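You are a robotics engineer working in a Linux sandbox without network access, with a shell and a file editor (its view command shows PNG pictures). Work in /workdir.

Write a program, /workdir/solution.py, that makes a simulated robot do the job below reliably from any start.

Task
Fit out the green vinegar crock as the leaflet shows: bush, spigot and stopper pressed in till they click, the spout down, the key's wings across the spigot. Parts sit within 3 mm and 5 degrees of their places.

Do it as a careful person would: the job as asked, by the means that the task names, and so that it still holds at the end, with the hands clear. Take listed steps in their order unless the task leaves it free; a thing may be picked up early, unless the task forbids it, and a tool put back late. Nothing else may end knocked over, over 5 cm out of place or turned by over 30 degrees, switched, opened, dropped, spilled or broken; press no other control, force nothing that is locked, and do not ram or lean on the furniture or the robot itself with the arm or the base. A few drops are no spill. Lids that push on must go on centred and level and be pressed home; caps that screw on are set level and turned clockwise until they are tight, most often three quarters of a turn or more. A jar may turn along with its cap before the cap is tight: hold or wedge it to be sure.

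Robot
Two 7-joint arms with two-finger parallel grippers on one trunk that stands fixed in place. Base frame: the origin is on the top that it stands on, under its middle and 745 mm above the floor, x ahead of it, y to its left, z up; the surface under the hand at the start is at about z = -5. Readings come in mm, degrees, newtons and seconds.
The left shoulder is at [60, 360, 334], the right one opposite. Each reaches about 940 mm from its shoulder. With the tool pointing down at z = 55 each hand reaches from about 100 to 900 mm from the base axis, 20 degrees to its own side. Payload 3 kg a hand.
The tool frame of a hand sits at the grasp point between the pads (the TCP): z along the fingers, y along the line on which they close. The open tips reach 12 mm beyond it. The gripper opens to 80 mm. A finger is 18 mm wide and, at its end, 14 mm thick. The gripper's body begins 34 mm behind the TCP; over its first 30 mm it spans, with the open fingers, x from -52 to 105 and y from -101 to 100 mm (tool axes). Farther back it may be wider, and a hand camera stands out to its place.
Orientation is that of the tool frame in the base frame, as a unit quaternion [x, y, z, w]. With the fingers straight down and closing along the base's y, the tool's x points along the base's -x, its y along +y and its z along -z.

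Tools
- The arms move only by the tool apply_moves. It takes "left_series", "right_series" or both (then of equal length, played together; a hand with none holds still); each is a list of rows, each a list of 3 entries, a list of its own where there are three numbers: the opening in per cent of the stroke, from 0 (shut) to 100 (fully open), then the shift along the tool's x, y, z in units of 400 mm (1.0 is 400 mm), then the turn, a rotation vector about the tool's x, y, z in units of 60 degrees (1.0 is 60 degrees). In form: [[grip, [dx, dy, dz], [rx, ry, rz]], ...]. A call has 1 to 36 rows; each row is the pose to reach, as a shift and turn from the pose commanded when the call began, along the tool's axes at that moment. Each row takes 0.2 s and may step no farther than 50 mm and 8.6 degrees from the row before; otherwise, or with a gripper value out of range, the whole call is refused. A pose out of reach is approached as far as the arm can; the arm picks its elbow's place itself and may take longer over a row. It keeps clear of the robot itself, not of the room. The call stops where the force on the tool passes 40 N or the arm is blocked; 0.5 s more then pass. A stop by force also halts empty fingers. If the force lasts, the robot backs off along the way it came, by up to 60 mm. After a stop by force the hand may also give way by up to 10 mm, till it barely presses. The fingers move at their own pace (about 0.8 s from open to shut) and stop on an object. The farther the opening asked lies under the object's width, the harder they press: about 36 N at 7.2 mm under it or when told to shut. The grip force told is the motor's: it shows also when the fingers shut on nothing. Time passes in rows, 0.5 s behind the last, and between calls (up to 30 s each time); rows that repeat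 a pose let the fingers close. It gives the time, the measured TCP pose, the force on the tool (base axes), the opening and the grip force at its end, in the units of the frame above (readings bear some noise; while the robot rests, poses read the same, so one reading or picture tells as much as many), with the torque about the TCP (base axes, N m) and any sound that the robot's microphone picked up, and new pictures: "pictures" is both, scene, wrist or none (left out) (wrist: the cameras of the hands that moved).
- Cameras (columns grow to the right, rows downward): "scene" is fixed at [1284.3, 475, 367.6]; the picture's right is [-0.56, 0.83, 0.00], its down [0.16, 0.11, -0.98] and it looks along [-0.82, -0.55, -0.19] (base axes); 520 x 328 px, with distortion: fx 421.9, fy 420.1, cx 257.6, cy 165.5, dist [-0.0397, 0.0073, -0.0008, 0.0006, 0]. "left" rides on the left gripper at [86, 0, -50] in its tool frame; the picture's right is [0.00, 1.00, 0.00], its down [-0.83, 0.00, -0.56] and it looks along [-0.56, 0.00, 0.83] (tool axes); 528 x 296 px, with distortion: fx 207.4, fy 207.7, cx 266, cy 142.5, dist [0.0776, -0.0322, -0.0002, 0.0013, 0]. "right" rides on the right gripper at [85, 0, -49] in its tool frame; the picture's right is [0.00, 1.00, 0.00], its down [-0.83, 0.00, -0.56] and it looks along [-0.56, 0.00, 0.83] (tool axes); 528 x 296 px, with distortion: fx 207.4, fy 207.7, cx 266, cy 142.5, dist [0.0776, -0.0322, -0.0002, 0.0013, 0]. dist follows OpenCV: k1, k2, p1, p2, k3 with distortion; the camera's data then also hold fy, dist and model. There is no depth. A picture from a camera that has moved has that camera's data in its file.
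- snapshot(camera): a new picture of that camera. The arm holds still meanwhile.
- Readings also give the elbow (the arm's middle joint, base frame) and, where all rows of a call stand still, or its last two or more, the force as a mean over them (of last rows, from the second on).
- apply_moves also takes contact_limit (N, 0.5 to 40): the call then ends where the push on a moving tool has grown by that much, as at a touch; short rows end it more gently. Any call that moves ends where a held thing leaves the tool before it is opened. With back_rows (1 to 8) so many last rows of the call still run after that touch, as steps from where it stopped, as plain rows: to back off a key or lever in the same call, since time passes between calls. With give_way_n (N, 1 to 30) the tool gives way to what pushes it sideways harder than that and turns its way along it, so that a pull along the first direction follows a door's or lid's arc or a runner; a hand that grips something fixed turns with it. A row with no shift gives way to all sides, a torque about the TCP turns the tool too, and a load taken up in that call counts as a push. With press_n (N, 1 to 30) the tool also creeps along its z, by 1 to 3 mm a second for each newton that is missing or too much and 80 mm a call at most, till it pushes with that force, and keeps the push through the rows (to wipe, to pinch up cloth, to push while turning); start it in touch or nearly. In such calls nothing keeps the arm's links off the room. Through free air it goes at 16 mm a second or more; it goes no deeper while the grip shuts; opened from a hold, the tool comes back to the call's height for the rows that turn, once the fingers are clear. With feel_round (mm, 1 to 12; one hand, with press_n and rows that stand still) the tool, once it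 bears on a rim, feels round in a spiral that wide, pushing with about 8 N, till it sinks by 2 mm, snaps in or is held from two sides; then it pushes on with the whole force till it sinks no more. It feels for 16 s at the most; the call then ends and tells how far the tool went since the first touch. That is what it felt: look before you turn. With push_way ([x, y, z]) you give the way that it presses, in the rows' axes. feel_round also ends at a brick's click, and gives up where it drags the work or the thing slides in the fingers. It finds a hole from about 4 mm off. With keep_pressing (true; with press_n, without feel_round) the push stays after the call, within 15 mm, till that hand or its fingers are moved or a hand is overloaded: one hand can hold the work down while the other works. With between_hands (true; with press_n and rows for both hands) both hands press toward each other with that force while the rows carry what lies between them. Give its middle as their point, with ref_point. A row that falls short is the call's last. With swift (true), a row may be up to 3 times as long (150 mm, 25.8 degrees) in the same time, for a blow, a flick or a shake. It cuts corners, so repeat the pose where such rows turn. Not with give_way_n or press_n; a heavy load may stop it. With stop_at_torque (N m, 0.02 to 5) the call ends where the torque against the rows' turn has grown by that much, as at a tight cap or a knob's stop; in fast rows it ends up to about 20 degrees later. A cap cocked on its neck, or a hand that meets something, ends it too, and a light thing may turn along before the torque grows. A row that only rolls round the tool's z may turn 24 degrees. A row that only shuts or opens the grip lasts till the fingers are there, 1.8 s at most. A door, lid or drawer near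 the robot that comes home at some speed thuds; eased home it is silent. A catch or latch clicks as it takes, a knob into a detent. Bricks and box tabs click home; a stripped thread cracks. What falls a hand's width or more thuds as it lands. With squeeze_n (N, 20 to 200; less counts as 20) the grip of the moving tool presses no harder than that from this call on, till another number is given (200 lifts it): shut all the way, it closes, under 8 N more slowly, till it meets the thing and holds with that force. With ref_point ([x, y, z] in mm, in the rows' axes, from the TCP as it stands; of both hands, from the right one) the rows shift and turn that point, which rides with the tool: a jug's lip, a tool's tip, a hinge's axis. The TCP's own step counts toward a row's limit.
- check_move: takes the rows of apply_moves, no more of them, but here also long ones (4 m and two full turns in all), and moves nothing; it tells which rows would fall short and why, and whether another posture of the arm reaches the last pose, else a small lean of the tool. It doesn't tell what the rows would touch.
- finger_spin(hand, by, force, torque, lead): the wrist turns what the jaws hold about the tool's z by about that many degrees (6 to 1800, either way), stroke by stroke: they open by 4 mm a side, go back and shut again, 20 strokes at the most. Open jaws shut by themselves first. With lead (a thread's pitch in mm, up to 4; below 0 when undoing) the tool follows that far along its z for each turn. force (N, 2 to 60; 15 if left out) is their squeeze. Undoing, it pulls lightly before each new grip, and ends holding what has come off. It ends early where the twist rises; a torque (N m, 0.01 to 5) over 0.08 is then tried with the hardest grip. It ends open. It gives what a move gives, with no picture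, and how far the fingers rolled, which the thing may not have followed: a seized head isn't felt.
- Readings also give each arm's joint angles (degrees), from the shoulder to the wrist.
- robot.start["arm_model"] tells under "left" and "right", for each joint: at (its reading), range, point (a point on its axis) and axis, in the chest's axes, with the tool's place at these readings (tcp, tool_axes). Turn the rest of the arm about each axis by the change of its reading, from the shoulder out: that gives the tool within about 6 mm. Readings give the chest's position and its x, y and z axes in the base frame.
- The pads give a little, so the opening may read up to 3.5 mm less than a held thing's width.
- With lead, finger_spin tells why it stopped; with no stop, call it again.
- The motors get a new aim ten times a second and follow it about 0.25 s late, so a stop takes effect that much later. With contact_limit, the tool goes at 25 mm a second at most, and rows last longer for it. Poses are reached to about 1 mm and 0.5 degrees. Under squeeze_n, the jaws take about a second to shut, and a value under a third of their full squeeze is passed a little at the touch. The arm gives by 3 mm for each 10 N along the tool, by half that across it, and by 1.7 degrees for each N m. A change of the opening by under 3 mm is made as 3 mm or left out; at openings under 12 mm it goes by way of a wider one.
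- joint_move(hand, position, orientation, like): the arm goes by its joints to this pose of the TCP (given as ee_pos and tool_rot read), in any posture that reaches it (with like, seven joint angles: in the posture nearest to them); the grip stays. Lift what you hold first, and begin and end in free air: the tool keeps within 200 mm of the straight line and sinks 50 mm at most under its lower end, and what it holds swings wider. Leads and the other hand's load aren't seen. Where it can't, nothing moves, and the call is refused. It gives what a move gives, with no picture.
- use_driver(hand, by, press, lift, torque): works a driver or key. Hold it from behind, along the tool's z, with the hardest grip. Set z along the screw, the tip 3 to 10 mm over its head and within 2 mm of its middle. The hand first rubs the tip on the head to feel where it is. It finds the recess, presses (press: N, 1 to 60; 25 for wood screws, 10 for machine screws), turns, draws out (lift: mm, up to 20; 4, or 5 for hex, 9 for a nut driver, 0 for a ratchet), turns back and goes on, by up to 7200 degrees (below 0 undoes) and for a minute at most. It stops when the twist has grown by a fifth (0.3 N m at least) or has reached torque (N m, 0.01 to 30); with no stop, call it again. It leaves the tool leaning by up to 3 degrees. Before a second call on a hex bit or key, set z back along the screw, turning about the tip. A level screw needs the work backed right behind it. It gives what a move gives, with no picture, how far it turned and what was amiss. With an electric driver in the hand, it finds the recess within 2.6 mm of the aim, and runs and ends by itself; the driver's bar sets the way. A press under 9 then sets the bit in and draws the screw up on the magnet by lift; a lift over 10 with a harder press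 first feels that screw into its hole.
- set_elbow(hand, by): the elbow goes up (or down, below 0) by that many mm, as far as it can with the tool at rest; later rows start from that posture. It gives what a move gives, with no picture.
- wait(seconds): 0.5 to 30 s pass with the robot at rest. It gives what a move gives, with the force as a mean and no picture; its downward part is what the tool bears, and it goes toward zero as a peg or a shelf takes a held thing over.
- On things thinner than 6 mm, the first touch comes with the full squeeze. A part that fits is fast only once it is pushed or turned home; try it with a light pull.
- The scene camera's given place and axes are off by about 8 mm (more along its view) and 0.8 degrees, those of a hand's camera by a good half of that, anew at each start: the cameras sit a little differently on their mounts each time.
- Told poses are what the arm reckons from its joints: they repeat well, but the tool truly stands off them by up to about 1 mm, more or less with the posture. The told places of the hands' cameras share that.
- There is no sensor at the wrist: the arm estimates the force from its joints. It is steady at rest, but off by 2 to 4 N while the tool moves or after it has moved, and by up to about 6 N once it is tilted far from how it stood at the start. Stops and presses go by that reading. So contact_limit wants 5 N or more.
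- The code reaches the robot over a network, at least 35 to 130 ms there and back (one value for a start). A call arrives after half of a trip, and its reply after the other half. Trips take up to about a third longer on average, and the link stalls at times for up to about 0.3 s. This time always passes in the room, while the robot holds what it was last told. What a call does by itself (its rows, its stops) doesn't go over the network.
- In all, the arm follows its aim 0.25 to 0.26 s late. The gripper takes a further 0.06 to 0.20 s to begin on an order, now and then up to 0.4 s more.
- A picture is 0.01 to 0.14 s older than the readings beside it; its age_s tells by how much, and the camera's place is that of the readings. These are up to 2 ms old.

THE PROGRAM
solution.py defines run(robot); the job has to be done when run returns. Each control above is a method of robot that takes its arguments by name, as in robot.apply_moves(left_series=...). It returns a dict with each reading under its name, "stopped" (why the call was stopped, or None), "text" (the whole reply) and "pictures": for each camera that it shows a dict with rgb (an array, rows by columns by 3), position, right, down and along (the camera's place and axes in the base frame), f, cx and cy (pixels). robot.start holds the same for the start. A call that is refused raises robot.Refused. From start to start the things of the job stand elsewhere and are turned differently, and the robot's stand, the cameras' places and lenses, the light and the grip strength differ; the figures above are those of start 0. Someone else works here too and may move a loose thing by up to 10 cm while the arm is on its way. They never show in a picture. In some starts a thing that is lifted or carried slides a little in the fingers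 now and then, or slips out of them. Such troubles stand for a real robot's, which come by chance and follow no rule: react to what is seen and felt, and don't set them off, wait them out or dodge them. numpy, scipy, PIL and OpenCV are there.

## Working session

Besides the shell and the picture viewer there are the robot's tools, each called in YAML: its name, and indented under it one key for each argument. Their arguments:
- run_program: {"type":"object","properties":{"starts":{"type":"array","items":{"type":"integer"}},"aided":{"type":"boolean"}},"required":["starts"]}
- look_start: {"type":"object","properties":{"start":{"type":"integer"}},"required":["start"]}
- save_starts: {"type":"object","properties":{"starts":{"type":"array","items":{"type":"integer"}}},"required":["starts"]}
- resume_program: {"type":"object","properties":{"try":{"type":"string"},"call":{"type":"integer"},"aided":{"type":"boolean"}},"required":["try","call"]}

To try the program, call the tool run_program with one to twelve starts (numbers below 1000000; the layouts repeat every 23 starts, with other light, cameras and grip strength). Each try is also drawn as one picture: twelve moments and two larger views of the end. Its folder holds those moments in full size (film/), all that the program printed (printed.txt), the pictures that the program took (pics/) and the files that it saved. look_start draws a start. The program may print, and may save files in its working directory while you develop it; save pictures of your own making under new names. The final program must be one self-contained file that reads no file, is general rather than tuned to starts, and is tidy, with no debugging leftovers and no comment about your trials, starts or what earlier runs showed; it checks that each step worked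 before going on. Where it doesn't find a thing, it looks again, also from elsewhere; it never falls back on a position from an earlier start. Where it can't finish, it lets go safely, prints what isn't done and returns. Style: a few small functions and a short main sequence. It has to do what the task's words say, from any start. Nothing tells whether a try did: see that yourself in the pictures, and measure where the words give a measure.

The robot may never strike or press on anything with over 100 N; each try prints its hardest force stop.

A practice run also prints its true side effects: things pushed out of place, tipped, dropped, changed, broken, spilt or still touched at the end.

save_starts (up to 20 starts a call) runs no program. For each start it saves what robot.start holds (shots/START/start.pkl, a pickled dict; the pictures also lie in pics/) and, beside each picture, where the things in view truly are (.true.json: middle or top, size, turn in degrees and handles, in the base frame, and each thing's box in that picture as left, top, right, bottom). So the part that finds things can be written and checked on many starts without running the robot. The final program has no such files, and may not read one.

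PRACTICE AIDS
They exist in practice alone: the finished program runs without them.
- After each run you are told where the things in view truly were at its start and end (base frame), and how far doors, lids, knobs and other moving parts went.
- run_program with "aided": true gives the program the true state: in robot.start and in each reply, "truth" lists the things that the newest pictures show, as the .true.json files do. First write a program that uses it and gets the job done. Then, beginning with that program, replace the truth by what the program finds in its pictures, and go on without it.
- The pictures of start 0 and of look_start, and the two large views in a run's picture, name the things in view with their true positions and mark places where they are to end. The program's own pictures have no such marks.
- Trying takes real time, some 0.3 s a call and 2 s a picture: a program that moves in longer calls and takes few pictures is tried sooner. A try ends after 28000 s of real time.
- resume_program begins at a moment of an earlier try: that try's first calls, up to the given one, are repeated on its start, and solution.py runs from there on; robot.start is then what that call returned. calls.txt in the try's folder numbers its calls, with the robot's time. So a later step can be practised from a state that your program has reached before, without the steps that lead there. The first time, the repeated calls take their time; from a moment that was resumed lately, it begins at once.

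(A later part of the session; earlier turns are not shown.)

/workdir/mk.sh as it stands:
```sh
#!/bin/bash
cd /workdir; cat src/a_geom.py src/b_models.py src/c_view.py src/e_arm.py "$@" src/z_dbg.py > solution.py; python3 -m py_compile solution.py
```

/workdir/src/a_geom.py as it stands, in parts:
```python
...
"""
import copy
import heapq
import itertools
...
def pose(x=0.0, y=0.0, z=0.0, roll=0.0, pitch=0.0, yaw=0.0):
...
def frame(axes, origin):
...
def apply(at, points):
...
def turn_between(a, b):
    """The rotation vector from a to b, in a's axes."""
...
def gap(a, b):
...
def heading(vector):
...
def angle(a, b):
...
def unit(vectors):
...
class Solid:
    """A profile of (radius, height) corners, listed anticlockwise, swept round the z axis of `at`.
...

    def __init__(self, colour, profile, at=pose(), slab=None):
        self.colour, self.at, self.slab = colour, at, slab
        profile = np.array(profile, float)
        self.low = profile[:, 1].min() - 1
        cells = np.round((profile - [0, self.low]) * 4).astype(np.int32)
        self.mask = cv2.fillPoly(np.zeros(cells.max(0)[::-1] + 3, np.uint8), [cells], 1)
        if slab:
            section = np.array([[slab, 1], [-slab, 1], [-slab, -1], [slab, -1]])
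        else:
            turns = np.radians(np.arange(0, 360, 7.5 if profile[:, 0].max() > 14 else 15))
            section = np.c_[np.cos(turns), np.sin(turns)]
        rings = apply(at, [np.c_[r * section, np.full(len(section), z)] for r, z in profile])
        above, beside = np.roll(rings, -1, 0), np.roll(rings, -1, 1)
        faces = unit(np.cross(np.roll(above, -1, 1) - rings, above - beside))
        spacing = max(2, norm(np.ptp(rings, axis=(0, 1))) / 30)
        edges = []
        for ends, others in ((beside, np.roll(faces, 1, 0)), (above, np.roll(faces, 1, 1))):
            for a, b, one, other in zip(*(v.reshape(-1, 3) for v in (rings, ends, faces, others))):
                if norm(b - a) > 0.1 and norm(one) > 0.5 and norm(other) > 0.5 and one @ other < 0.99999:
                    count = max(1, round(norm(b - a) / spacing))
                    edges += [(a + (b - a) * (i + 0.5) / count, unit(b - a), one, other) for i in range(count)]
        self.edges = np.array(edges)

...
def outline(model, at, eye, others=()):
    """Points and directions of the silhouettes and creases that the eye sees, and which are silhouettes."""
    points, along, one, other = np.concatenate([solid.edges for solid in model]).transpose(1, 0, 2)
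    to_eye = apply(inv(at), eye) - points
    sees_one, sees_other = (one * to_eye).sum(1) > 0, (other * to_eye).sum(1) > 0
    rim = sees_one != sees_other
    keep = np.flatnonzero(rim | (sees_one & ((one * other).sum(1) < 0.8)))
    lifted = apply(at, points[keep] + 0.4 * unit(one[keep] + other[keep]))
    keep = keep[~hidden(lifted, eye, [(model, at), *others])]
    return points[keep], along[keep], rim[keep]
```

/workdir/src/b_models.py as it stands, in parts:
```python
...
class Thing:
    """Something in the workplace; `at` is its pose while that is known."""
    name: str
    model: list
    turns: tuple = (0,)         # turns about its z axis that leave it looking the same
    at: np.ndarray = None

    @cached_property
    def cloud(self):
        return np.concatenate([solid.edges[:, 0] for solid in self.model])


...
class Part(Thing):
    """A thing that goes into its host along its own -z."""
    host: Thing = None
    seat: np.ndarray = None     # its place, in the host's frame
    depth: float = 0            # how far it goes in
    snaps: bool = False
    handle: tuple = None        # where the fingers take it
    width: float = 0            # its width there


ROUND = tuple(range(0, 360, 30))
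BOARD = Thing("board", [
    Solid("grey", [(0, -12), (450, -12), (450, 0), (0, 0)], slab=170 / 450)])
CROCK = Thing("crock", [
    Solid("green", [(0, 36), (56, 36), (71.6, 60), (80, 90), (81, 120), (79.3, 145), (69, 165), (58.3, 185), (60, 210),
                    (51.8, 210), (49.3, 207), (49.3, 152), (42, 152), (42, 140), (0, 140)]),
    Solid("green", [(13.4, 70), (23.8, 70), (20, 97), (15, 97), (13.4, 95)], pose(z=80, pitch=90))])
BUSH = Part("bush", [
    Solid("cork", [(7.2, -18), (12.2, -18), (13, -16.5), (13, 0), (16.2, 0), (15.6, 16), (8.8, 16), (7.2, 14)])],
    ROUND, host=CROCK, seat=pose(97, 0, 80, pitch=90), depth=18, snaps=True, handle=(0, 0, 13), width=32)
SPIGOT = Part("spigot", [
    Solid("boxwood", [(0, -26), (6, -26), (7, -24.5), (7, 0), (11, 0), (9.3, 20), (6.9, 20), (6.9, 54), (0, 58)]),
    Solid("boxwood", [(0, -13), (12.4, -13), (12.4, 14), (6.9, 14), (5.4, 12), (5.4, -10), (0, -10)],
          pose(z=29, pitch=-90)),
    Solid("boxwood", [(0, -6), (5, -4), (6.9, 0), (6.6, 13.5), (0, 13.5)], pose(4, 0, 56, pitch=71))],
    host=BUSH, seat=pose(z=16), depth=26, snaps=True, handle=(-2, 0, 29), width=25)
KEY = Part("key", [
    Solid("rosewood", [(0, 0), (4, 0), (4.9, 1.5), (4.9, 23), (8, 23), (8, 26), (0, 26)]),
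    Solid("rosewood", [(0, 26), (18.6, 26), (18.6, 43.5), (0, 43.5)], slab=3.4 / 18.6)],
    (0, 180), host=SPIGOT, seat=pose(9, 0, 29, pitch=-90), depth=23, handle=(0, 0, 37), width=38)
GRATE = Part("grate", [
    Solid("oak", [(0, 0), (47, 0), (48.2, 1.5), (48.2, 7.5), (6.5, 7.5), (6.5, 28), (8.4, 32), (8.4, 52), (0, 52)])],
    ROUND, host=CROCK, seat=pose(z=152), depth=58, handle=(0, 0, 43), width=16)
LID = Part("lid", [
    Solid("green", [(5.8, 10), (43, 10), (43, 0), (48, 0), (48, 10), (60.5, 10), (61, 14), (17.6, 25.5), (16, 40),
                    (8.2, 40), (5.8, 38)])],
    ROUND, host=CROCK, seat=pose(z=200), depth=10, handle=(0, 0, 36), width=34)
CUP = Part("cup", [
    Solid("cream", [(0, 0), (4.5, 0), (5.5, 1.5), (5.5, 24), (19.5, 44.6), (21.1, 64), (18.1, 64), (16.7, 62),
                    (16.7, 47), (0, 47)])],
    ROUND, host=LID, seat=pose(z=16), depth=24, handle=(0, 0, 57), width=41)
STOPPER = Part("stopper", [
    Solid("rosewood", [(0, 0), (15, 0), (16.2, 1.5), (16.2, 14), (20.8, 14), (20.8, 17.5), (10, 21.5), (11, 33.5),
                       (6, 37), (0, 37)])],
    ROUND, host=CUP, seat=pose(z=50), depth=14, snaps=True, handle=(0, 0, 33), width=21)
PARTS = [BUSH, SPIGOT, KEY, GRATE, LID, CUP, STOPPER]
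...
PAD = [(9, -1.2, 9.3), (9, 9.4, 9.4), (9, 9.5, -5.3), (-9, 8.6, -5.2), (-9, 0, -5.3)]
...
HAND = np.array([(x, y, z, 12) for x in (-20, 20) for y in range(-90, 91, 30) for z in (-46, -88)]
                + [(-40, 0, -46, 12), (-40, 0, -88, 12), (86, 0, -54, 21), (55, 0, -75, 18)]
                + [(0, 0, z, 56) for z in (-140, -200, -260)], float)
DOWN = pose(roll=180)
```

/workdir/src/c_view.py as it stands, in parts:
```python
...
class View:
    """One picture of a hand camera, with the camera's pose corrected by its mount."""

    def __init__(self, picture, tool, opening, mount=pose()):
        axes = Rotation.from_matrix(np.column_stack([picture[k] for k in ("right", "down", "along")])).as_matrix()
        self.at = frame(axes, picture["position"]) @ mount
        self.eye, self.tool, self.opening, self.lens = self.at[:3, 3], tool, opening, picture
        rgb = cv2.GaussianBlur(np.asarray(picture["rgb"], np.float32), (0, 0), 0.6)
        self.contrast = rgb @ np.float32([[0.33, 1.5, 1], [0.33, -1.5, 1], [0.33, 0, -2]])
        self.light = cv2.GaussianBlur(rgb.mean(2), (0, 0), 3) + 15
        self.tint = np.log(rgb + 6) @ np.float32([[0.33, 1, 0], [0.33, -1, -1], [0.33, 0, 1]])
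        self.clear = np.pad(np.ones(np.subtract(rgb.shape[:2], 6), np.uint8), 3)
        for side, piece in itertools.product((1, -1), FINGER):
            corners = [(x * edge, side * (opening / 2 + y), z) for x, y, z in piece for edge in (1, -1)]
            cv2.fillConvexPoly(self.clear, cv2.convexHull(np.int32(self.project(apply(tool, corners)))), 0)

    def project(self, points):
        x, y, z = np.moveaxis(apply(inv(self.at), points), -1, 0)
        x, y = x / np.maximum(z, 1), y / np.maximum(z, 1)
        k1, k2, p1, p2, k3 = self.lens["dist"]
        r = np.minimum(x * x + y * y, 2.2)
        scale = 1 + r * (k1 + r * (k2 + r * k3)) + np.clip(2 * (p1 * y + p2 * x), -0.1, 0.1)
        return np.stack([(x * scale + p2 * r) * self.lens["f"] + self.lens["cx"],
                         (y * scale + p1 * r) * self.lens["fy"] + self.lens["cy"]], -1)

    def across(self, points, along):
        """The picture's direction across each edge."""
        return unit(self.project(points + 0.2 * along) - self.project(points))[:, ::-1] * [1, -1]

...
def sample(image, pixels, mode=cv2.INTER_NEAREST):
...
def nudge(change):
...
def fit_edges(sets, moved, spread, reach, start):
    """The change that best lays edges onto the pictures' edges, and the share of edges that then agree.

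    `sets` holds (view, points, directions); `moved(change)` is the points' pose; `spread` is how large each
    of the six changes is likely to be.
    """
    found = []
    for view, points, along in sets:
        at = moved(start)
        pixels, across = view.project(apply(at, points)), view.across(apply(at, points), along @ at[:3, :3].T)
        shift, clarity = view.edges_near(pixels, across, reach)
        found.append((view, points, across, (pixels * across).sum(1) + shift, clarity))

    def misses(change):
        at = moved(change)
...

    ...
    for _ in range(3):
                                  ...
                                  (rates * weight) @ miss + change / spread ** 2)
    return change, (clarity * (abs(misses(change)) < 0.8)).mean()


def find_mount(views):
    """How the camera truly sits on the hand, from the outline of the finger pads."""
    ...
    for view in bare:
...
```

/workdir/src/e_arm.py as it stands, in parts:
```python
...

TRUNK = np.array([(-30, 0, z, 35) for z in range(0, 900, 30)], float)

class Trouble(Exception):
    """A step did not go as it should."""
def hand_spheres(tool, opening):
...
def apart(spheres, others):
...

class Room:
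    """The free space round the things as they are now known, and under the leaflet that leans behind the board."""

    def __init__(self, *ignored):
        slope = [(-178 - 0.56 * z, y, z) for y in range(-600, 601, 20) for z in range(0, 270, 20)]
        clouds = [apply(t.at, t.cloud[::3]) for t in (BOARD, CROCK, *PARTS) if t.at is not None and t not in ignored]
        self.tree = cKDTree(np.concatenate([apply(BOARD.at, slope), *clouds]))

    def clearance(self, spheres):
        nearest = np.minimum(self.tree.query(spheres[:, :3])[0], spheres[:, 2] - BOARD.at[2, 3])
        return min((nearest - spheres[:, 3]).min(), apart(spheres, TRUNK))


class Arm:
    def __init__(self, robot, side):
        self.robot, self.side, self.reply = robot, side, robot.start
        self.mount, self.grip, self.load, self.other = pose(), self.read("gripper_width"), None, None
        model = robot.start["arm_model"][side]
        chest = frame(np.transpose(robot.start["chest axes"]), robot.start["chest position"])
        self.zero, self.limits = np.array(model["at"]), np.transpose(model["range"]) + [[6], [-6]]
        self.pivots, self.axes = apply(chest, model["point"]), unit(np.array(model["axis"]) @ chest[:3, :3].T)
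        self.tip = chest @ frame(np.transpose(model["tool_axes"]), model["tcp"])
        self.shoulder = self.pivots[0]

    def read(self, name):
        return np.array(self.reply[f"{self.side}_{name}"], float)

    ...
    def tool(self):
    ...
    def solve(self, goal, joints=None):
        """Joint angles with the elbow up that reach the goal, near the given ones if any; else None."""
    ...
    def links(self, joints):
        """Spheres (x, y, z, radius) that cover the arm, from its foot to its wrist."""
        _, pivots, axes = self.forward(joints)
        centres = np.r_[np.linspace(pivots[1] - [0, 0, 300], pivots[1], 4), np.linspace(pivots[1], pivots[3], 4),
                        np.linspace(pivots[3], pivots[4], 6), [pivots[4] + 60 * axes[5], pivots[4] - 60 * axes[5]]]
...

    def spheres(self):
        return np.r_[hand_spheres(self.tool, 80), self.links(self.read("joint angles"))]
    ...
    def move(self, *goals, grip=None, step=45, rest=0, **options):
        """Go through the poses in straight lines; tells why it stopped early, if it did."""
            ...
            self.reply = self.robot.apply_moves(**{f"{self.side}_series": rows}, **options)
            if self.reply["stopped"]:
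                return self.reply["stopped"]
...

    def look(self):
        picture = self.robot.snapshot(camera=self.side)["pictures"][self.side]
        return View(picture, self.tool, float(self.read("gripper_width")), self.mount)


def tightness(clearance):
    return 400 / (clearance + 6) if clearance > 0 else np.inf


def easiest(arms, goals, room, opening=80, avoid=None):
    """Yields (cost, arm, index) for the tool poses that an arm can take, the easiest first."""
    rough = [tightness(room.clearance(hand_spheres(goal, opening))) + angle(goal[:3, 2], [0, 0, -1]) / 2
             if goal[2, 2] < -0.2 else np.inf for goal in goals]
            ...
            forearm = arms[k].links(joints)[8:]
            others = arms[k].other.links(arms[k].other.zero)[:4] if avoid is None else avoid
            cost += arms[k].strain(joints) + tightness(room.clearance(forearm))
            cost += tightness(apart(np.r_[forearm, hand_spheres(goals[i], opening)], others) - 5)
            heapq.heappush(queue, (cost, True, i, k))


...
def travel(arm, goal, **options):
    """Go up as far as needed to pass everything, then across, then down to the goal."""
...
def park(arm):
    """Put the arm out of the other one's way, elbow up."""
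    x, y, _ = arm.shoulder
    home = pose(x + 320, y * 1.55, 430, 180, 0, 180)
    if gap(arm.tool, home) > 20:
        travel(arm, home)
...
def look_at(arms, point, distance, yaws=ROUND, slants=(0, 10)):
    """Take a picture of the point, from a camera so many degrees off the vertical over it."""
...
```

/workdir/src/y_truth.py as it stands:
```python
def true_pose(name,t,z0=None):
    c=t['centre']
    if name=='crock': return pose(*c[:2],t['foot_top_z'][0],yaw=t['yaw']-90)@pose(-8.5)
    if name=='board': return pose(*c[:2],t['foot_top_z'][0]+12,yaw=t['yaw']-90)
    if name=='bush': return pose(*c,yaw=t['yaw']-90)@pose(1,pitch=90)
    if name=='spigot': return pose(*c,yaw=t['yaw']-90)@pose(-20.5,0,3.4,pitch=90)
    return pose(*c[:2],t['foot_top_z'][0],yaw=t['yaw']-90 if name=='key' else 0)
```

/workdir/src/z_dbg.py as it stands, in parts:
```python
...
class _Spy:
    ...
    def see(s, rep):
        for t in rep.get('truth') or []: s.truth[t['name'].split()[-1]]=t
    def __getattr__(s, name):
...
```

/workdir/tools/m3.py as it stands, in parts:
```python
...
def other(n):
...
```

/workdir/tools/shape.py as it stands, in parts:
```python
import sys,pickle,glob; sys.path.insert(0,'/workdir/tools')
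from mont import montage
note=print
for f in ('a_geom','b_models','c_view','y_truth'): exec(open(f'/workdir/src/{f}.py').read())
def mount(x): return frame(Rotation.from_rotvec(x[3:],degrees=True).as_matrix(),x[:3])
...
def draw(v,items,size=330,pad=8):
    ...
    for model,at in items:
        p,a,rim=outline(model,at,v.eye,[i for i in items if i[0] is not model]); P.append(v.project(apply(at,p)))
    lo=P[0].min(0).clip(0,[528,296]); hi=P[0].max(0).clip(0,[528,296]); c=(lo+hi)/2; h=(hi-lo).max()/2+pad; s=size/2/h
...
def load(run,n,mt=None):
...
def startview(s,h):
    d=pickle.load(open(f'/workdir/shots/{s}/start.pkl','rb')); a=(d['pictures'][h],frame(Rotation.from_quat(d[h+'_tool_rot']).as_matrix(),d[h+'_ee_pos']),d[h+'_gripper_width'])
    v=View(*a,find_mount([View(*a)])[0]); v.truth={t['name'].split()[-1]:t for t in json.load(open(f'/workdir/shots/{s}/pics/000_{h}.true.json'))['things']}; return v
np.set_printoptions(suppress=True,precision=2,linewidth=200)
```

View /workdir/v/a.png

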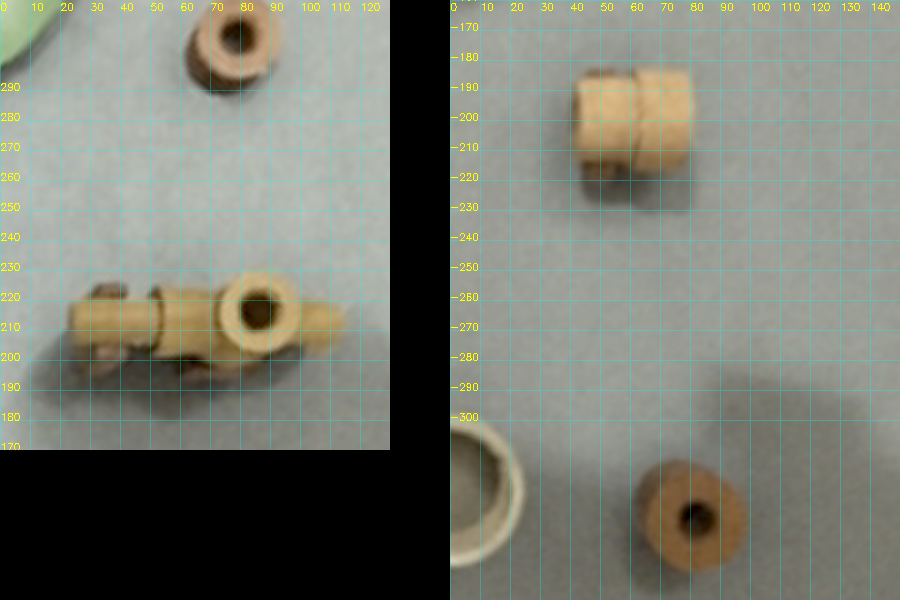

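```bash
cd /workdir && python3 - <<'EOF'
def sub(f,a,b,n=1):
    s=open(f).read(); assert a in s,(f,a); open(f,'w').write(s.replace(a,b,n))
sub('src/a_geom.py','def __init__(self, colour, profile, at=pose(), slab=None):\n        self.colour, self.at, self.slab = colour, at, slab','def __init__(self, profile, at=pose(), slab=None):\n        self.at, self.slab = at, slab')
sub('src/a_geom.py','self.edges = np.array(edges)','self.edges, self.bands = np.array(edges), np.concatenate([rings, above], 1)')
sub('src/a_geom.py','    rim = sees_one != sees_other\n    keep = np.flatnonzero(rim |','    keep = np.flatnonzero((sees_one != sees_other) |')
sub('src/a_geom.py',', along[keep], rim[keep]',', along[keep]')
sub('src/a_geom.py',', and which are silhouettes','')
sub('tools/shape.py','p,a,rim=','p,a=',5)
import re
s=open('src/b_models.py').read()
col=dict(grey='(0, 0)',green='(-0.3, -0.58)',cork='(0.25, -0.36)',boxwood='(0.25, -0.51)',rosewood='(0.29, -0.18)',oak='(0.3, -0.45)',cream='(0.1, -0.16)')
s=re.sub(r'(Thing|Part)\("(\w+)", \[\n    Solid\("(\w+)", ',lambda m:f'{m[1]}("{m[2]}", {m[3].upper()}, [\n    Solid(',s)
s=re.sub(r'Solid\("\w+", ','Solid(',s)
s=re.sub(r'\n {20,23}\(','\n           (',s)
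s=s.replace('ROUND =','''# Tints as log(red / green) and log(blue / green), taken from the board's.
GREY, GREEN, CREAM = (0, 0), (-0.3, -0.58), (0.1, -0.16)
CORK, BOXWOOD, OAK, ROSEWOOD = (0.25, -0.36), (0.25, -0.51), (0.3, -0.45), (0.29, -0.18)
ROUND =''',1)
s=s.replace('    model: list\n','    tint: tuple\n    model: list\n')
s=s.replace('slab=170 / 450)])','''slab=170 / 450),
    Solid([(6, 0), (14, 0), (14, 18), (6, 18)], pose(70, 300)),
    Solid([(6, 0), (16, 0), (16, 18), (6, 18)], pose(80, -330)),
    Solid([(0, 0), (17, 0), (17, 21), (0, 21)], pose(49, -200), slab=0.25),
    Solid([(0, 0), (11, 0), (11, 33), (0, 33)], pose(31, 210), slab=0.45),
    Solid([(0, 0), (11, 0), (11, 19), (0, 19)], pose(75, 210), slab=0.9)])''')
open('src/b_models.py','w').write(s)
sub('src/c_view.py','    return change, (clarity * (abs(misses(change)) < 0.8)).mean()','''    return change, (clarity * (abs(misses(change)) < 0.8)).sum() / max(seen, 20)''')
sub('src/c_view.py','    found = []\n','    found, seen = [], 0\n')
sub('src/c_view.py','        found.append((view','        seen += int(sample(view.clear, pixels[None]).sum())\n        found.append((view')
EOF
cat > tools/sub.py <<'EOF'
def sub(f,a,b,n=1):
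    f='/workdir/src/'+f+'.py' if '/' not in f else f
    s=open(f).read(); assert a in s,(f,a); open(f,'w').write(s.replace(a,b,n))
def swap(f,start,end,new):
    f='/workdir/src/'+f+'.py' if '/' not in f else f
    s=open(f).read(); a=s.index(start); b=s.index(end,a+1) if end else len(s); open(f,'w').write(s[:a]+new+s[b:])
EOF
cat > src/d_find.py <<'EOF'
def refine(thing, at, views, spread, axes=pose(), reaches=(4, 2.5, 1.5)):
    """The thing's pose after fitting its edges, shifted and turned along these axes, and how well they agree."""
    pivot, change, agree = frame(axes[:3, :3], at[:3, 3]), np.zeros(6), 0

    def moved(change):
        return pivot @ nudge(change) @ inv(pivot) @ at

    for reach in reaches:
        sets = [(view, *outline(thing.model, moved(change), view.eye, view.bodies(thing))) for view in views]
        if sets := [edges for edges in sets if len(edges[1])]:
            change, agree = fit_edges(sets, moved, spread, reach, change)
    return moved(change), agree


def slide(thing, at, view, radius):
    """Slide the thing level, by about the radius at most, to where its silhouette best covers its colour."""
    middle = apply(at, thing.cloud.mean(0))
    rates = (view.project(middle + np.eye(3)[:2]) - view.project(middle)).T
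    bands = [band for solid in thing.model for band in view.project(apply(at, solid.bands))]
    pixels = np.concatenate(bands)
    if angle(unit(middle - view.eye), view.at[:3, 2]) > 58:
        return 0, at
    border, reach = int(min(np.ptp(pixels, axis=0).mean() / 7, 12)) + 2, int(radius * norm(rates, 2))
    low = np.floor(pixels.min(0)) - border
    size = np.int32(np.ceil(pixels.max(0)) + border - low + 1)
    fine = np.zeros(3 * size[::-1], np.float32)
    for band in bands:
        cv2.fillConvexPoly(fine, cv2.convexHull(np.int32(3 * (band - low) + 1.5)), 1)
    mask = cv2.resize(fine, size, interpolation=cv2.INTER_AREA)
    around = cv2.dilate(mask, cv2.getStructuringElement(cv2.MORPH_ELLIPSE, (2 * border + 1,) * 2))
    around -= cv2.dilate(mask, np.ones((3, 3)))
    like, clear = (cv2.warpAffine(np.float32(image), np.c_[np.eye(2), reach - low], size + 2 * reach)
                   for image in (view.likeness(thing.tint), view.clear))
    scores = cv2.matchTemplate(like, mask - around * min(1, mask.sum() / around.sum()), cv2.TM_CCORR)
    scores /= np.maximum(cv2.matchTemplate(clear, mask, cv2.TM_CCORR), 0.7 * mask.sum())
    _, score, _, best = cv2.minMaxLoc(scores)
    return score, pose(*np.linalg.lstsq(rates, np.subtract(best, reach))[0]) @ at


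def find(thing, views, rests, spots, radius, spread):
    """The best of these resting poses near any of the spots, and how sure it is (0 to 2)."""
    room, tries = Room(thing), []
    for view, spot in itertools.product(views, spots):
        if view.shows(thing.tint, [*spot, rests[0][2, 3] + 20], 1.5 * radius + 20):
            tries += [(*slide(thing, pose(*spot) @ rest, view, radius), view) for rest in rests]
    tries = [t for t in sorted(tries, key=lambda t: -t[0]) if t[0] > 0.15 and room.has_place(thing, t[1])]
    best = None, 0
    for _, at, view in tries[:8]:
        at, agree = refine(thing, slide(thing, at, view, radius / 4)[1], [view], spread)
        best = max(best, (at, slide(thing, at, view, 0)[0] + agree), key=lambda b: b[1])
    return best


def find_board(views):
    """The board's pose, with x toward the edge that lies away from the robot."""
    rests = [pose(z=7, yaw=yaw) for yaw in range(-90, 90, 3)]
    at, _ = find(BOARD, views, rests, [(450, 0)], 350, [20, 20, 0, 0, 0, 3])
    if at is None:
        raise Trouble("the parts board is not in sight")
    at, agree = refine(BOARD, at, views, [20, 20, 5, 0, 0, 3], reaches=(12, 6, 3, 1.5))
    note("board", agree)
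    if agree < 0.3:
        raise Trouble("the parts board is not in sight")
    return at


def find_crock(views):
    spots = apply(BOARD.at, list(itertools.product((-80, 80), range(-320, 321, 160), [0])))[:, :2]
    at, sure = find(CROCK, views, [frame(BOARD.at[:3, :3], [0, 0, BOARD.at[2, 3]])], spots, 120, [9, 9, 3, 0, 0, 0])
    note("crock", sure)
    if sure < 0.9:
        raise Trouble("the crock is not in sight")
    at, _ = refine(CROCK, at, views, [5, 5, 5, 0, 0, 0])
    turned = [at @ pose(yaw=yaw) for yaw in range(0, 360, 3)]
    at = max(turned, key=lambda at: sum(slide(CROCK, at, view, 0)[0] for view in views))
    return refine(CROCK, at, views, [5, 5, 5, 0, 0, 5])[0]


def resting(part):
    """The poses in which the part is laid out, over the board's origin."""
    upright = {BUSH: pose(z=22, pitch=90), SPIGOT: pose(z=32, pitch=90)}.get(part, pose())
    yaws = [0] if part.turns is ROUND and part is not BUSH else range(0, 360, 15)
    return [pose(z=BOARD.at[2, 3], yaw=yaw) @ upright for yaw in yaws]


def find_part(part, views):
    spots = apply(BOARD.at, list(itertools.product(range(-180, 181, 90), range(-450, 451, 90), [0])))[:, :2]
    at, sure = find(part, views, resting(part), spots, 60, [5, 5, 0, 0, 0, 10])
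    note("find", part.name, sure)
    return at if sure > 0.9 else None


EOF
python3 - <<'EOF'
import sys; sys.path.insert(0,'/workdir/tools')
from sub import *
sub('c_view','    def across(','''    def bodies(self, but):
        """The models and poses of what else may stand in the way."""
        return [(thing.model, thing.at) for thing in (CROCK, *PARTS) if thing is not but and thing.at is not None]

    def likeness(self, tint):
        """How well each pixel matches the tint, from 0 to 1. The board serves as a grey card."""
        if tint not in self.likenesses:
            grey = np.exp(-(norm(self.tint - (-0.03, -0.08), axis=2) / 0.14) ** 4) * self.clear
            if tint == GREY:
                return grey
            card = self.project(apply(BOARD.at, np.mgrid[-165:166:5, -445:446:5, 0:1].reshape(3, -1).T))[None]
            card = sample(self.tint, card)[sample(grey, card) > 0.3]
            seen = self.tint - (np.median(card, 0) if len(card) > 50 else (-0.03, -0.08))
            strength = seen @ tint / np.dot(tint, tint)
            astray = norm(seen - strength[..., None] * tint, axis=2) / (0.05 + 0.15 * norm(tint))
            window = np.interp(strength, [0.25, 0.6, 1.5, 2], [0, 1, 1, 0])
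            self.likenesses[tint] = np.float32(window * np.exp(-astray ** 2) * self.clear)
        return self.likenesses[tint]

    def shows(self, tint, point, radius):
        """Whether anything of that tint lies near the point in the picture."""
        spot = np.zeros_like(self.clear)
        size = int(radius * self.lens["f"] / norm(point - self.eye))
        cv2.circle(spot, np.int32(np.clip(self.project(point), -9999, 9999)), size, 1, -1)
        return (self.likeness(tint)[spot > 0] > 0.6).sum() > 15

    def across(''')
sub('c_view','np.float32([[0.33, 1, 0], [0.33, -1, -1], [0.33, 0, 1]])','np.float32([[1, 0], [-1, -1], [0, 1]])\n        self.likenesses = {}')
swap('e_arm','class Room','class Arm','''class Room:
    """The free space round the things as they are now known, and before the leaflet that leans behind the board."""

    def __init__(self, *ignored):
        clouds = [apply(t.at, t.cloud[::3]) for t in (BOARD, CROCK, *PARTS) if t.at is not None and t not in ignored]
        if BOARD.at is not None:
            clouds.append(apply(BOARD.at, [(-180 - 0.56 * z, y, z) for y in range(-600, 601, 20)
                                           for z in range(10, 271, 20)]))
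        self.tree = cKDTree(np.concatenate([TRUNK[:, :3], *clouds]))

    def clearance(self, spheres):
        nearest = np.minimum(self.tree.query(spheres[:, :3])[0], spheres[:, 2] - BOARD.at[2, 3])
        return min((nearest - spheres[:, 3]).min(), apart(spheres, TRUNK))

    def has_place(self, thing, at):
        """Whether the thing could be there: on a rest above the board, or with nothing else at its middle."""
        cloud = apply(at, thing.cloud[::5])
        return thing not in PARTS or cloud[:, 2].min() > BOARD.at[2, 3] + 3 or self.tree.query(cloud.mean(0))[0] > 14


''')
sub('e_arm','TRUNK = np.array([(-30, 0, z, 35) for z in range(0, 900, 30)], float)','TRUNK = np.array([(-10, 0, z, 50 if z < 100 else 35) for z in range(0, 900, 30)], float)')
swap('e_arm','        centres = np.r_[np.linspace(pivots[1] - ','    def spheres','''        centres = np.r_[np.linspace(pivots[1] - [0, 0, 300], pivots[1], 4), np.linspace(pivots[1], pivots[3], 4)[1:3],
                        [pivots[k] + side * axes[k] for k in (1, 3, 5) for side in (60, -60)],
                        np.linspace(pivots[3], pivots[4], 6)[1:]]
        return np.c_[centres, [100, 80] + [62] * (len(centres) - 2)]

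''')
sub('e_arm','        self.shoulder = self.pivots[0]\n','''        self.shoulder = self.pivots[0]
        self.home = pose(self.shoulder[0] + 380, self.shoulder[1] * 1.6, 430, 180, 0, 180)
        self.parked = np.r_[hand_spheres(self.home, 80), self.links(self.solve(self.home))]
''')
sub('e_arm','others = arms[k].other.links(arms[k].other.zero)[:4] if avoid is None else avoid','others = arms[k].other.parked if avoid is None else avoid')
sub('e_arm','others) - 5)\n','others) - 5)\n            cost += abs(goals[i][1, 3] - arms[k].shoulder[1]) / 30\n')
swap('e_arm','    x, y, _ = arm.shoulder','    if gap(arm.tool, home)','    home = arm.home\n')
EOF
sed -i "s/'c_view','y_truth'/'c_view','d_find','e_arm','y_truth'/" tools/shape.py; sed -i 's#src/c_view.py#src/c_view.py src/d_find.py#' mk.sh
cat > tools/m6.py <<'EOF'
from shape import *
import time
mt={'left':find_mount([load('007',n) for n in (2,8,11)])[0],'right':find_mount([load('007',n) for n in (4,21)])[0]}
W=[load('007',n,mt) for n in (2,4,8,11,15,21)]; T=W[0].truth
def err(t):
    if t.at is None: print(t.name,'none'); return
    a=true_pose(t.name,T[t.name]); print('   ',t.name,t.at[:3,3]-a[:3,3],a[:3,:3]@turn_between(a,t.at),round(time.time()-t0,1))
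t0=time.time()
BOARD.at=find_board(W[:2]); err(BOARD)
CROCK.at=find_crock(W[:2]); err(CROCK)
for p in (LID,GRATE,SPIGOT,CUP,STOPPER,BUSH,KEY): p.at=find_part(p,W[:2]); err(p)
for p in PARTS: p.at=None
for p in (LID,GRATE,SPIGOT,CUP,STOPPER,BUSH,KEY): p.at=find_part(p,W[2:]); err(p)
EOF
cd tools; export OMP_NUM_THREADS=1; time python3 m6.py
```

```text
board 0.5774658
    board [-3.9  -2.17 -1.09] [-0.    0.    0.07] 3.7
crock 1.4350873
    crock [-2.13 -0.05 -2.2 ] [-0.    0.   -1.18] 4.9
find lid 1.7307827
    lid [-3.91 -5.75 -1.09] [-0.    0.    4.09] 5.1
find grate 1.2569493
    grate [-1.87 -2.21 -1.09] [-0.   -0.    9.02] 5.4
find spigot 1.6311812
    spigot [-3.09  0.66 -0.49] [ 0.  -0.   0.1] 7.0
find cup 1.566437
    cup [-3.15 -2.93 -1.09] [0.   0.   1.05] 7.2
find stopper 1.4045867
    stopper [-2.28  0.73 -1.09] [-0.   0.   0.3] 7.4
find bush 1.7353387
    bush [-2.94 -2.29 -1.09] [ 0.   0.  -2.6] 9.2
find key 0.8628508
key none
find lid 1.5278757
    lid [-1.38 -0.32 -1.09] [-0.    0.   -3.52] 11.0
find grate 1.471468
    grate [-1.44 -0.94 -1.09] [-0.    0.   -0.98] 11.4
find spigot 1.619461
    spigot [-1.47 -0.08 -0.49] [0.   0.   0.38] 14.6
find cup 1.7439837
    cup [-0.62 -1.31 -1.09] [-0.    0.   -3.73] 14.9
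find stopper 1.4325483
    stopper [-1.55  0.87 -1.09] [0.  0.  2.3] 15.3
find bush 1.5517468
    bush [-0.66 -1.44 -1.09] [-0.  -0.  -1.5] 18.1
find key 1.273319
    key [ 1.25 -0.02 -1.09] [0.   0.   3.18] 20.5
real	0m21.771s
user	0m21.636s
sys	0m0.380s
```

```bash
cd /workdir && cat > src/f_task.py <<'EOF'
# ---------------------------------------------------------------- the job

def survey(arms):
    """Find the board, the crock and the parts, first from high up and then from closer by."""
    views = []
    for arm in arms:
        arm.reach(pose(420, arm.shoulder[1] * 0.55, 460, yaw=180) @ pose(pitch=-28) @ DOWN, grip=80, rest=1)
        views.append(arm.look())
    BOARD.at = find_board(views)
    place_crock(find_crock(views))
    views = [look_at(arms, apply(BOARD.at, [0, 280, 0]), 360)]
    front = heading(CROCK.at[:3, 0]) + np.array([-30, 0, 30])
    view = look_at(arms, apply(CROCK.at, [30, 0, 180]), 200, yaws=front, slants=(30, 40))
    at, agree = refine(CROCK, track(CROCK, [view]), [view], [5, 5, 5, 0, 0, 5])
    place_crock(at)
    BOARD.at[2, 3] = at[2, 3]
    check(CROCK, "close", agree)
    views += [view, look_at(arms, apply(BOARD.at, [0, -280, 0]), 360)]
    for part in sorted(PARTS, key=lambda part: -np.ptp(part.cloud, axis=0).prod()):
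        part.at = find_part(part, views)
        check(part, "survey")


def place_crock(at):
    """Note where the crock stands, and with it the parts that are fitted."""
    for part in PARTS:
        if part.fitted:
            part.at = at @ inv(CROCK.at) @ part.at
    CROCK.at = at


def seats(part):
    return [part.host.at @ part.seat @ pose(yaw=turn) for turn in part.turns]


def plan_grasp(part, arms):
    """The arm and the tool's pose on the part that suit both where it lies and where it goes."""
    choices = list(itertools.product(part.turns, range(-100, 61, 10)))
    grasps = [pose(yaw=turn) @ pose(*part.handle, pitch=lean) @ DOWN @ pose(z=-2.5) for turn, lean in choices]
    room, setting, best = Room(part), {}, (np.inf, None, None)
    for cost, arm, i in easiest(arms, [part.at @ grasp for grasp in grasps], room, part.width + 24):
        if cost > best[0] - min(setting.values(), default=0) + 20:
            break
        kind = arm, choices[i][1]
        if kind not in setting:
            goals = [seat @ grasps[i] for seat in seats(part)]
            setting[kind] = next(easiest([arm], goals, room, part.width + 14), [np.inf])[0]
        best = min(best, (cost + setting[kind], arm, grasps[i]), key=lambda b: b[0])
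    if best[1] is None:
        raise Trouble(f"no hand can take the {part.name} as it lies")
    note("plan", part.name, best[0], best[1].side, angle(best[2][:3, 2], [0, 0, -1]))
    return best[1:]


def pick(part, arms):
    """Take the part, following it if it is moved meanwhile; gives the arm that holds it."""
    for _ in range(4):
        arm, grasp = plan_grasp(part, arms)
        park(arm.other)
        planned = part.at @ grasp
        travel(arm, pose(z=75) @ planned, grip=80, rest=1)
        part.at = track(part, [arm.look()])
        check(part, "hover")
        if gap(planned, part.at @ grasp) < 15 and norm(turn_between(planned, part.at @ grasp)) < 20:
            planned = part.at @ grasp
            arm.reach(pose(z=40) @ planned, grip=part.width + 24, step=15, rest=2)
            part.at = track(part, [arm.look()])
            check(part, "near")
            if gap(planned, part.at @ grasp) < 4:
                break
    else:
        raise Trouble(f"the {part.name} does not stay put")
    take(arm, part.at @ grasp, part.width)
    arm.load, arm.hold, part.at = part, inv(grasp), None
    held(arm, [arm.look()], "closed")
    arm.reach(pose(z=50) @ arm.tool, step=12)
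    return arm


def take(arm, goal, width):
    """Come down on the goal and shut the fingers on something that wide."""
    if arm.move(pose(z=25) @ goal, goal, contact_limit=10):
        raise Trouble(f"the {arm.side} hand met something on its way down")
    arm.move(grip=0, rest=5, squeeze_n=60)
    if abs(arm.read("gripper_width") - width) > 4:
        raise Trouble(f"the {arm.side} hand did not get a proper grip")


def held(arm, views, label):
    part = arm.load
    for view in views:
        at, agree = refine(part, view.tool @ arm.hold, [view], [2, 0.3, 2, 0.3, 3, 1], view.tool)
        seen = inv(view.tool) @ at
        note("held", label, seen[:3, 3] - arm.hold[:3, 3], arm.hold[:3, :3] @ turn_between(arm.hold, seen), agree)
    check(part, "in hand", at=arm.tool @ arm.hold)


def steady_crock(arm, work):
    """Pinch the crock's rim and hold it down, clear of the other arm when that works at this pose."""
    poses = [pose(z=z) @ work @ pose(y=y) for y, z in ((0, 0), (-50, 40), (50, 40), (0, 100))]
    busy = np.concatenate([arm.other.spheres()] + [np.r_[hand_spheres(at, 80), arm.other.links(joints)]
                                                   for at in poses if (joints := arm.other.solve(at)) is not None])
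    grasps = [pose(yaw=side) @ pose(54.5, 0, 201, yaw=flip) @ pose(pitch=lean) @ DOWN
              for side in ROUND[2:-1] for flip in (0, 180) for lean in range(-45, 46, 15)]
    for cost, _, i in easiest([arm], [CROCK.at @ grasp for grasp in grasps], Room(), 44, avoid=busy):
        note("steady", cost, grasps[i][:3, 3], grasps[i][:3, 2])
        planned = CROCK.at @ grasps[i]
        travel(arm, pose(z=50) @ planned, grip=44, rest=1)
        place_crock(track(CROCK, [arm.look()]))
        check(CROCK, "rim")
        if gap(planned, CROCK.at @ grasps[i]) > 15:
            raise Trouble("the crock has been moved")
        take(arm, CROCK.at @ grasps[i], 11)
        arm.move(rest=6, press_n=15, push_way=(-arm.tool[2, :3]).tolist(), keep_pressing=True)
        return
    raise Trouble("there is no room to hold the crock")


def aim(arm, turn):
    """Look at the seat and at the held part from two sides; gives the tool's pose that seats the part."""
    part = arm.load
    near = pose(z=35) @ seats(part)[turn] @ pose(z=part.depth + 10) @ inv(arm.hold)
    travel(arm, near)
    views = []
    for side in (50, -50):
        arm.move(near @ pose(y=side), step=25, rest=1)
        views.append(arm.look())
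    arm.reach(near, step=25)
    held(arm, views, "aim")
    place_crock(track(CROCK, views))
    check(CROCK, "aim")
    if part.host is not CROCK:
        part.host.at, agree = refine(part.host, part.host.at, views, [2, 2, 0.2, 0, 0, 0])
        check(part.host, "aim", agree)
    return seats(part)[turn] @ inv(arm.hold)


def push_in(arm, goal, out):
    """Bring the held part into its seat, feeling for the hole if it lands on the rim, and snap it home."""
    part, way = arm.load, (-out @ goal[:3, :3]).tolist()

    def short():
        note("short", (arm.tool[:3, 3] - goal[:3, 3]) @ CROCK.at[:3, :3], arm.read("wrist_force") @ CROCK.at[:3, :3])
        return (arm.tool[:3, 3] - goal[:3, 3]) @ out

    arm.reach(pose(*out * (part.depth + 6)) @ goal, step=12, rest=1)
    check(part, "before", at=arm.tool @ arm.hold, look=arm)
    arm.heard = ""
    arm.move(pose(*-out * (3 if part.snaps else 1)) @ goal, step=3, contact_limit=7)
    if short() > 4:
        arm.move(rest=10, press_n=8, feel_round=4, push_way=way)
    for force in (12, 18, 24, 30) if part.snaps else ():
        if "snap" in arm.heard or "click" in arm.heard or short() > 6:
            break
        arm.move(rest=8, press_n=force, push_way=way)
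    if short() > 4 or (part.snaps and "snap" not in arm.heard and "click" not in arm.heard):
        raise Trouble(f"the {part.name} did not go home")
    if part.snaps:
        arm.move(rest=6, press_n=2, push_way=way)


def let_go(arm, out=(0, 0, 0)):
    arm.load = None
    arm.move(grip=arm.read("gripper_width") + 16, rest=4)
    away = pose(*np.multiply(out, 12)) @ arm.tool
    arm.move(away, pose(z=55) @ away, step=12)
    arm.move(grip=80, rest=2)


def insert(arm):
    part = arm.load
    goals = [seat @ inv(arm.hold) for seat in seats(part)]
    _, _, turn = next(easiest([arm], goals, Room(), part.width + 14))
    if part in (BUSH, SPIGOT):
        steady_crock(arm.other, goals[turn])
    goal = aim(arm, turn)
    seat = seats(part)[turn]
    push_in(arm, goal, seat[:3, 2])
    let_go(arm, seat[:3, 2])
    if part in (BUSH, SPIGOT):
        arm.other.move(rest=5, press_n=1, push_way=(-arm.other.tool[2, :3]).tolist())
        let_go(arm.other)
        park(arm.other)
    part.at, part.fitted = seat, True
    view = arm.look()
    place_crock(track(CROCK, [view]))
    check(CROCK, "after")
    check(part, "nominal")
    at, agree = refine(part, part.at, [view], [0.3, 0.3, 3, 0.2, 0.2, 5], part.at)
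    note("seated", (inv(part.at) @ at)[:3, 3], turn_between(part.at, at), agree)


def run(robot):
    arms = left, right = Arm(robot, "left"), Arm(robot, "right")
    left.other, right.other = right, left
    survey(arms)
    for part in PARTS:
        note("=====", part.name)
        insert(pick(part, arms))
    for arm in arms:
        park(arm)
EOF
cat >> src/d_find.py <<'EOF'
def track(thing, views):
    """The thing's pose in these new pictures: near where it was, or else wherever it has been moved to."""
    spread = [3, 3, 0, 0, 0, 0.5 if thing is CROCK else 5]
    cover, at = max((slide(thing, thing.at, view, 10) for view in views), key=lambda t: t[0])
    at, agree = max((refine(thing, start, views, spread) for start in (thing.at, at)), key=lambda t: t[1])
    note("track", thing.name, cover, agree)
    if cover > 0.25 and agree > 0.35:
        return at
    thing.at = thing.at if thing is CROCK else None
    at = find_crock(views) if thing is CROCK else find_part(thing, views)
    if at is None:
        raise Trouble(f"the {thing.name} is no longer where it was")
    return at


EOF
cat >> src/y_truth.py <<'EOF'
def check(thing,label,*more,at=None,look=None):
    if look is not None and _spy.truth: look.look()
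    at=thing.at if at is None else at
    if at is None: return note('CHECK',label,thing.name,'none')
    if thing.name not in _spy.fresh: return note('CHECK',label,thing.name,'at',at[:3,3],*more)
    t=_spy.truth[thing.name]; mid={'crock':[7.5,0,105],'bush':[0,0,-1],'spigot':[3.4,0,20.5],'key':[0,0,22],'grate':[0,0,26],'lid':[0,0,20],'cup':[0,0,32],'stopper':[0,0,18.5]}[thing.name]
    e=apply(at,mid)-t['centre']; yaw=heading(at[:3,2] if thing.name in('bush','spigot') else at[:3,0])
    note('CHECK',label,thing.name,'err',e.round(1),*(['yaw',round((yaw-t['yaw']+180)%180-90,1)] if thing.name in('crock','bush','spigot','key') else []),'tilt',t['tilt'],*more)
EOF
python3 - <<'EOF'
import sys; sys.path.insert(0,'/workdir/tools')
from sub import *
sub('z_dbg',"        for t in rep.get('truth') or []:","        if rep.get('truth') or not hasattr(s,'fresh'): s.fresh=[t['name'].split()[-1] for t in rep.get('truth') or []]\n        for t in rep.get('truth') or []:")
sub('b_models','    width: float = 0            # its width there\n','    width: float = 0            # its width there\n    fitted: bool = False\n')
for a,b in (('(-2, 0, 29)','(0, 0, 29)'),('(0, 0, 37)','(0, 0, 35)'),('(0, 0, 43)','(0, 0, 42)'),('(0, 0, 36)','(0, 0, 33.5)'),('(0, 0, 57)','(0, 0, 55)'),('(0, 0, 33)','(0, 0, 30.5)')): sub('b_models','handle='+a,'handle='+b)
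sub('d_find','''    def moved(change):
        return pivot @ nudge(change) @ inv(pivot) @ at
''','''    spin = np.r_[0, 0, 0, at[:3, 2] @ axes[:3, :3]] * (thing.turns is ROUND)

    def moved(change):
        return pivot @ nudge(change - spin * (spin @ change)) @ inv(pivot) @ at
''')
sub('d_find','np.zeros(6), 0\n\n','np.zeros(6), 0\n')
swap('c_view','def find_mount',None,'''def pad_edges(opening):
    corners = np.array([[(x, side * (opening / 2 + y), z) for x, y, z in PAD] for side in (1, -1)])
    shares, sides = np.linspace(0.2, 0.8, 8)[:, None, None, None], np.diff(corners, axis=1)
    return (corners[:, :-1] + shares * sides).reshape(-1, 3), unit(shares * sides).reshape(-1, 3)


def find_mount(shots):
    """How the camera truly sits on the hand, from the finger pads' outline in (picture, tool, opening) shots."""
    views = [View(*shot) for shot in shots]
    hands = np.array([inv(view.at) @ view.tool for view in views])
    hand = frame(Rotation.from_matrix(hands[:, :3, :3]).mean().as_matrix(), hands[:, :3, 3].mean(0))
    for view in views:
        view.at, view.clear = pose(), np.ones_like(view.clear)
    sets, tries = [(view, *pad_edges(view.opening)) for view in views], []
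    for start in itertools.product((-6.0, 0, 6), repeat=3):
        change = np.r_[start, 0, 0, 0]
        for reach in (10, 6, 3, 1.5):
            change, agree = fit_edges(sets, lambda c: inv(nudge(c)) @ hand, [5, 5, 5, 0, 0, 0.3], reach, change)
        tries.append((agree, change))
    agree, change = max(tries, key=lambda t: t[0])
    note("mount", change, agree)
    return nudge(change)


''')
sub('a_geom','import copy\n','')
sub('c_view','opening, mount=pose()):','opening, mount=pose(), load=None, hold=None):')
sub('c_view','''    def project(''','''        for solid in load.model if load else []:
            for band in self.project(apply(tool @ hold, solid.bands)):
                hull = cv2.convexHull(np.int32(band))
                cv2.polylines(cv2.fillConvexPoly(self.clear, hull, 0), [hull], True, 0, 7)

    def project(''')
sub('c_view',')))), 0)\n\n        for solid',')))), 0)\n        for solid')
swap('e_arm','    def look(self)','def tightness','''    def look(self):
        """A new picture. The first few also serve to find the camera's mount."""
        shot = self.robot.snapshot(camera=self.side)["pictures"][self.side], self.tool, self.read("gripper_width")
        if len(self.shots) < 5 and self.load is None:
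            self.shots.append(shot)
            self.mount = find_mount(self.shots)
        return View(*shot, self.mount, self.load, self.hold)


''')
sub('e_arm','self.mount, self.grip, self.load, self.other = pose(), self.read("gripper_width"), None, None','''self.mount, self.grip, self.heard = pose(), self.read("gripper_width"), ""
        self.other = self.load = self.hold = None       # the other arm, the held part and its pose in the tool's frame
        self.shots = [(robot.start["pictures"][side], self.tool, self.grip)]''')
sub('e_arm','            if self.reply["stopped"]:','            self.heard += "".join(line for line in self.reply["text"].splitlines() if line.startswith("heard"))\n            if self.reply["stopped"]:')
swap('e_arm','    rough = [','    queue =','''    rough = [crowding(room, hand_spheres(goal, opening)) + angle(goal[:3, 2], [0, 0, -1]) / 2
             if goal[2, 2] < -0.2 else np.inf for goal in goals]
''')
sub('e_arm','def easiest','''def crowding(room, hand):
    return tightness(room.clearance(hand[:len(HAND)])) + tightness(2 * room.clearance(hand[len(HAND):]) + 4)


def easiest''')
sub('f_task','''        at, agree = refine(part, view.tool @ arm.hold, [view]''','''        view = View(view.lens, view.tool, view.opening, arm.mount)
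        at, agree = refine(part, view.tool @ arm.hold, [view]''')
sub('/workdir/tools/shape.py','find_mount([View(*a)])[0]','find_mount([a])')
EOF
cat > mk.sh <<'EOF'
#!/bin/bash
cd /workdir; cat src/a_geom.py src/b_models.py src/c_view.py src/d_find.py src/e_arm.py src/f_task.py src/y_truth.py "$@" src/z_dbg.py > solution.py; python3 -m py_compile solution.py
EOF
cat > lg <<'EOF'
#!/bin/bash
# short view of a run's log
grep -E "${2:-^#|heard|stopped|out of reach|feel_round}" /workdir/runs/$1*/log.txt | sed -E 's/apply_moves //; s/, .push_way.: \[[^]]*\]//; s/; the commanded pose.*//; s/the force on the tool changed by as much as was asked/TOUCH/; s/ +/ /g; s/CHECK //' | cut -c1-${3:-260}
EOF
chmod +x lg; ./mk.sh
```

```text
(no output)
```

run_program:
  starts: [3]
  aided: true

```text
start 3: the program ran to its end; ended at 2 s after 2 calls; force stops 0; side effects: none; picture: runs/008_start3/film.png
truly, at the start (base frame, mm): spigot key middle [631.0, 295.0, 27.0], turned 114.0 degrees; round wooden grate middle [326.0, -362.0, 31.0], turned 0.0 degrees; stoneware lid middle [493.0, 315.0, 25.0], turned -11.0 degrees; filling cup middle [417.0, -389.0, 37.0], turned -79.0 degrees; cork bush middle [561.0, -264.0, 27.0], turned 83.0 degrees; boxwood spigot middle [622.0, 141.0, 34.0], turned 83.0 degrees; knobbed stopper middle [420.0, 180.0, 24.0], turned -144.0 degrees; stoneware crock middle [470.0, -51.0, 110.0], turned 83.0 degrees; leaflet middle [229.0, 221.0, 126.0], turned 77.0 degrees
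truly, at the end (base frame, mm): spigot key middle [631.0, 295.0, 27.0], turned 114.0 degrees; round wooden grate middle [326.0, -362.0, 31.0], turned 0.0 degrees; stoneware lid middle [493.0, 315.0, 25.0], turned -11.0 degrees; filling cup middle [417.0, -389.0, 37.0], turned -79.0 degrees; cork bush middle [561.0, -264.0, 27.0], turned 83.0 degrees; boxwood spigot middle [622.0, 141.0, 34.0], turned 83.0 degrees; knobbed stopper middle [420.0, 180.0, 24.0], turned -144.0 degrees; stoneware crock middle [470.0, -51.0, 110.0], turned 83.0 degrees; leaflet middle [229.0, 221.0, 126.0], turned 77.0 degrees
ution.py", line 863, in run
    survey(arms)
    ~~~~~~^^^^^^
  File "solution.py", line 674, in survey
    views.append(arm.look())
                 ~~~~~~~~^^
  File "solution.py", line 582, in look
    self.mount = find_mount(self.shots)
                 ~~~~~~~~~~^^^^^^^^^^^^
  File "solution.py", line 331, in find_mount
    change, agree = fit_edges(sets, lambda c: inv(nudge(c)) @ hand, [5, 5, 5, 0, 0, 0.3], reach, change)
                    ~~~~~~~~~^^^^^^^^^^^^^^^^^^^^^^^^^^^^^^^^^^^^^^^^^^^^^^^^^^^^^^^^^^^^^^^^^^^^^^^^^^^
  File "solution.py", line 309, in fit_edges
    change -= np.linalg.solve((rates * weight) @ rates.T + np.diag(spread ** -2.0),
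                              (rates * weight) @ miss + change / spread ** 2)
numpy._core._exceptions._UFuncOutputCastingError: Cannot cast ufunc 'subtract' output from dtype('float64') to dtype('int64') with casting rule 'same_kind'
```

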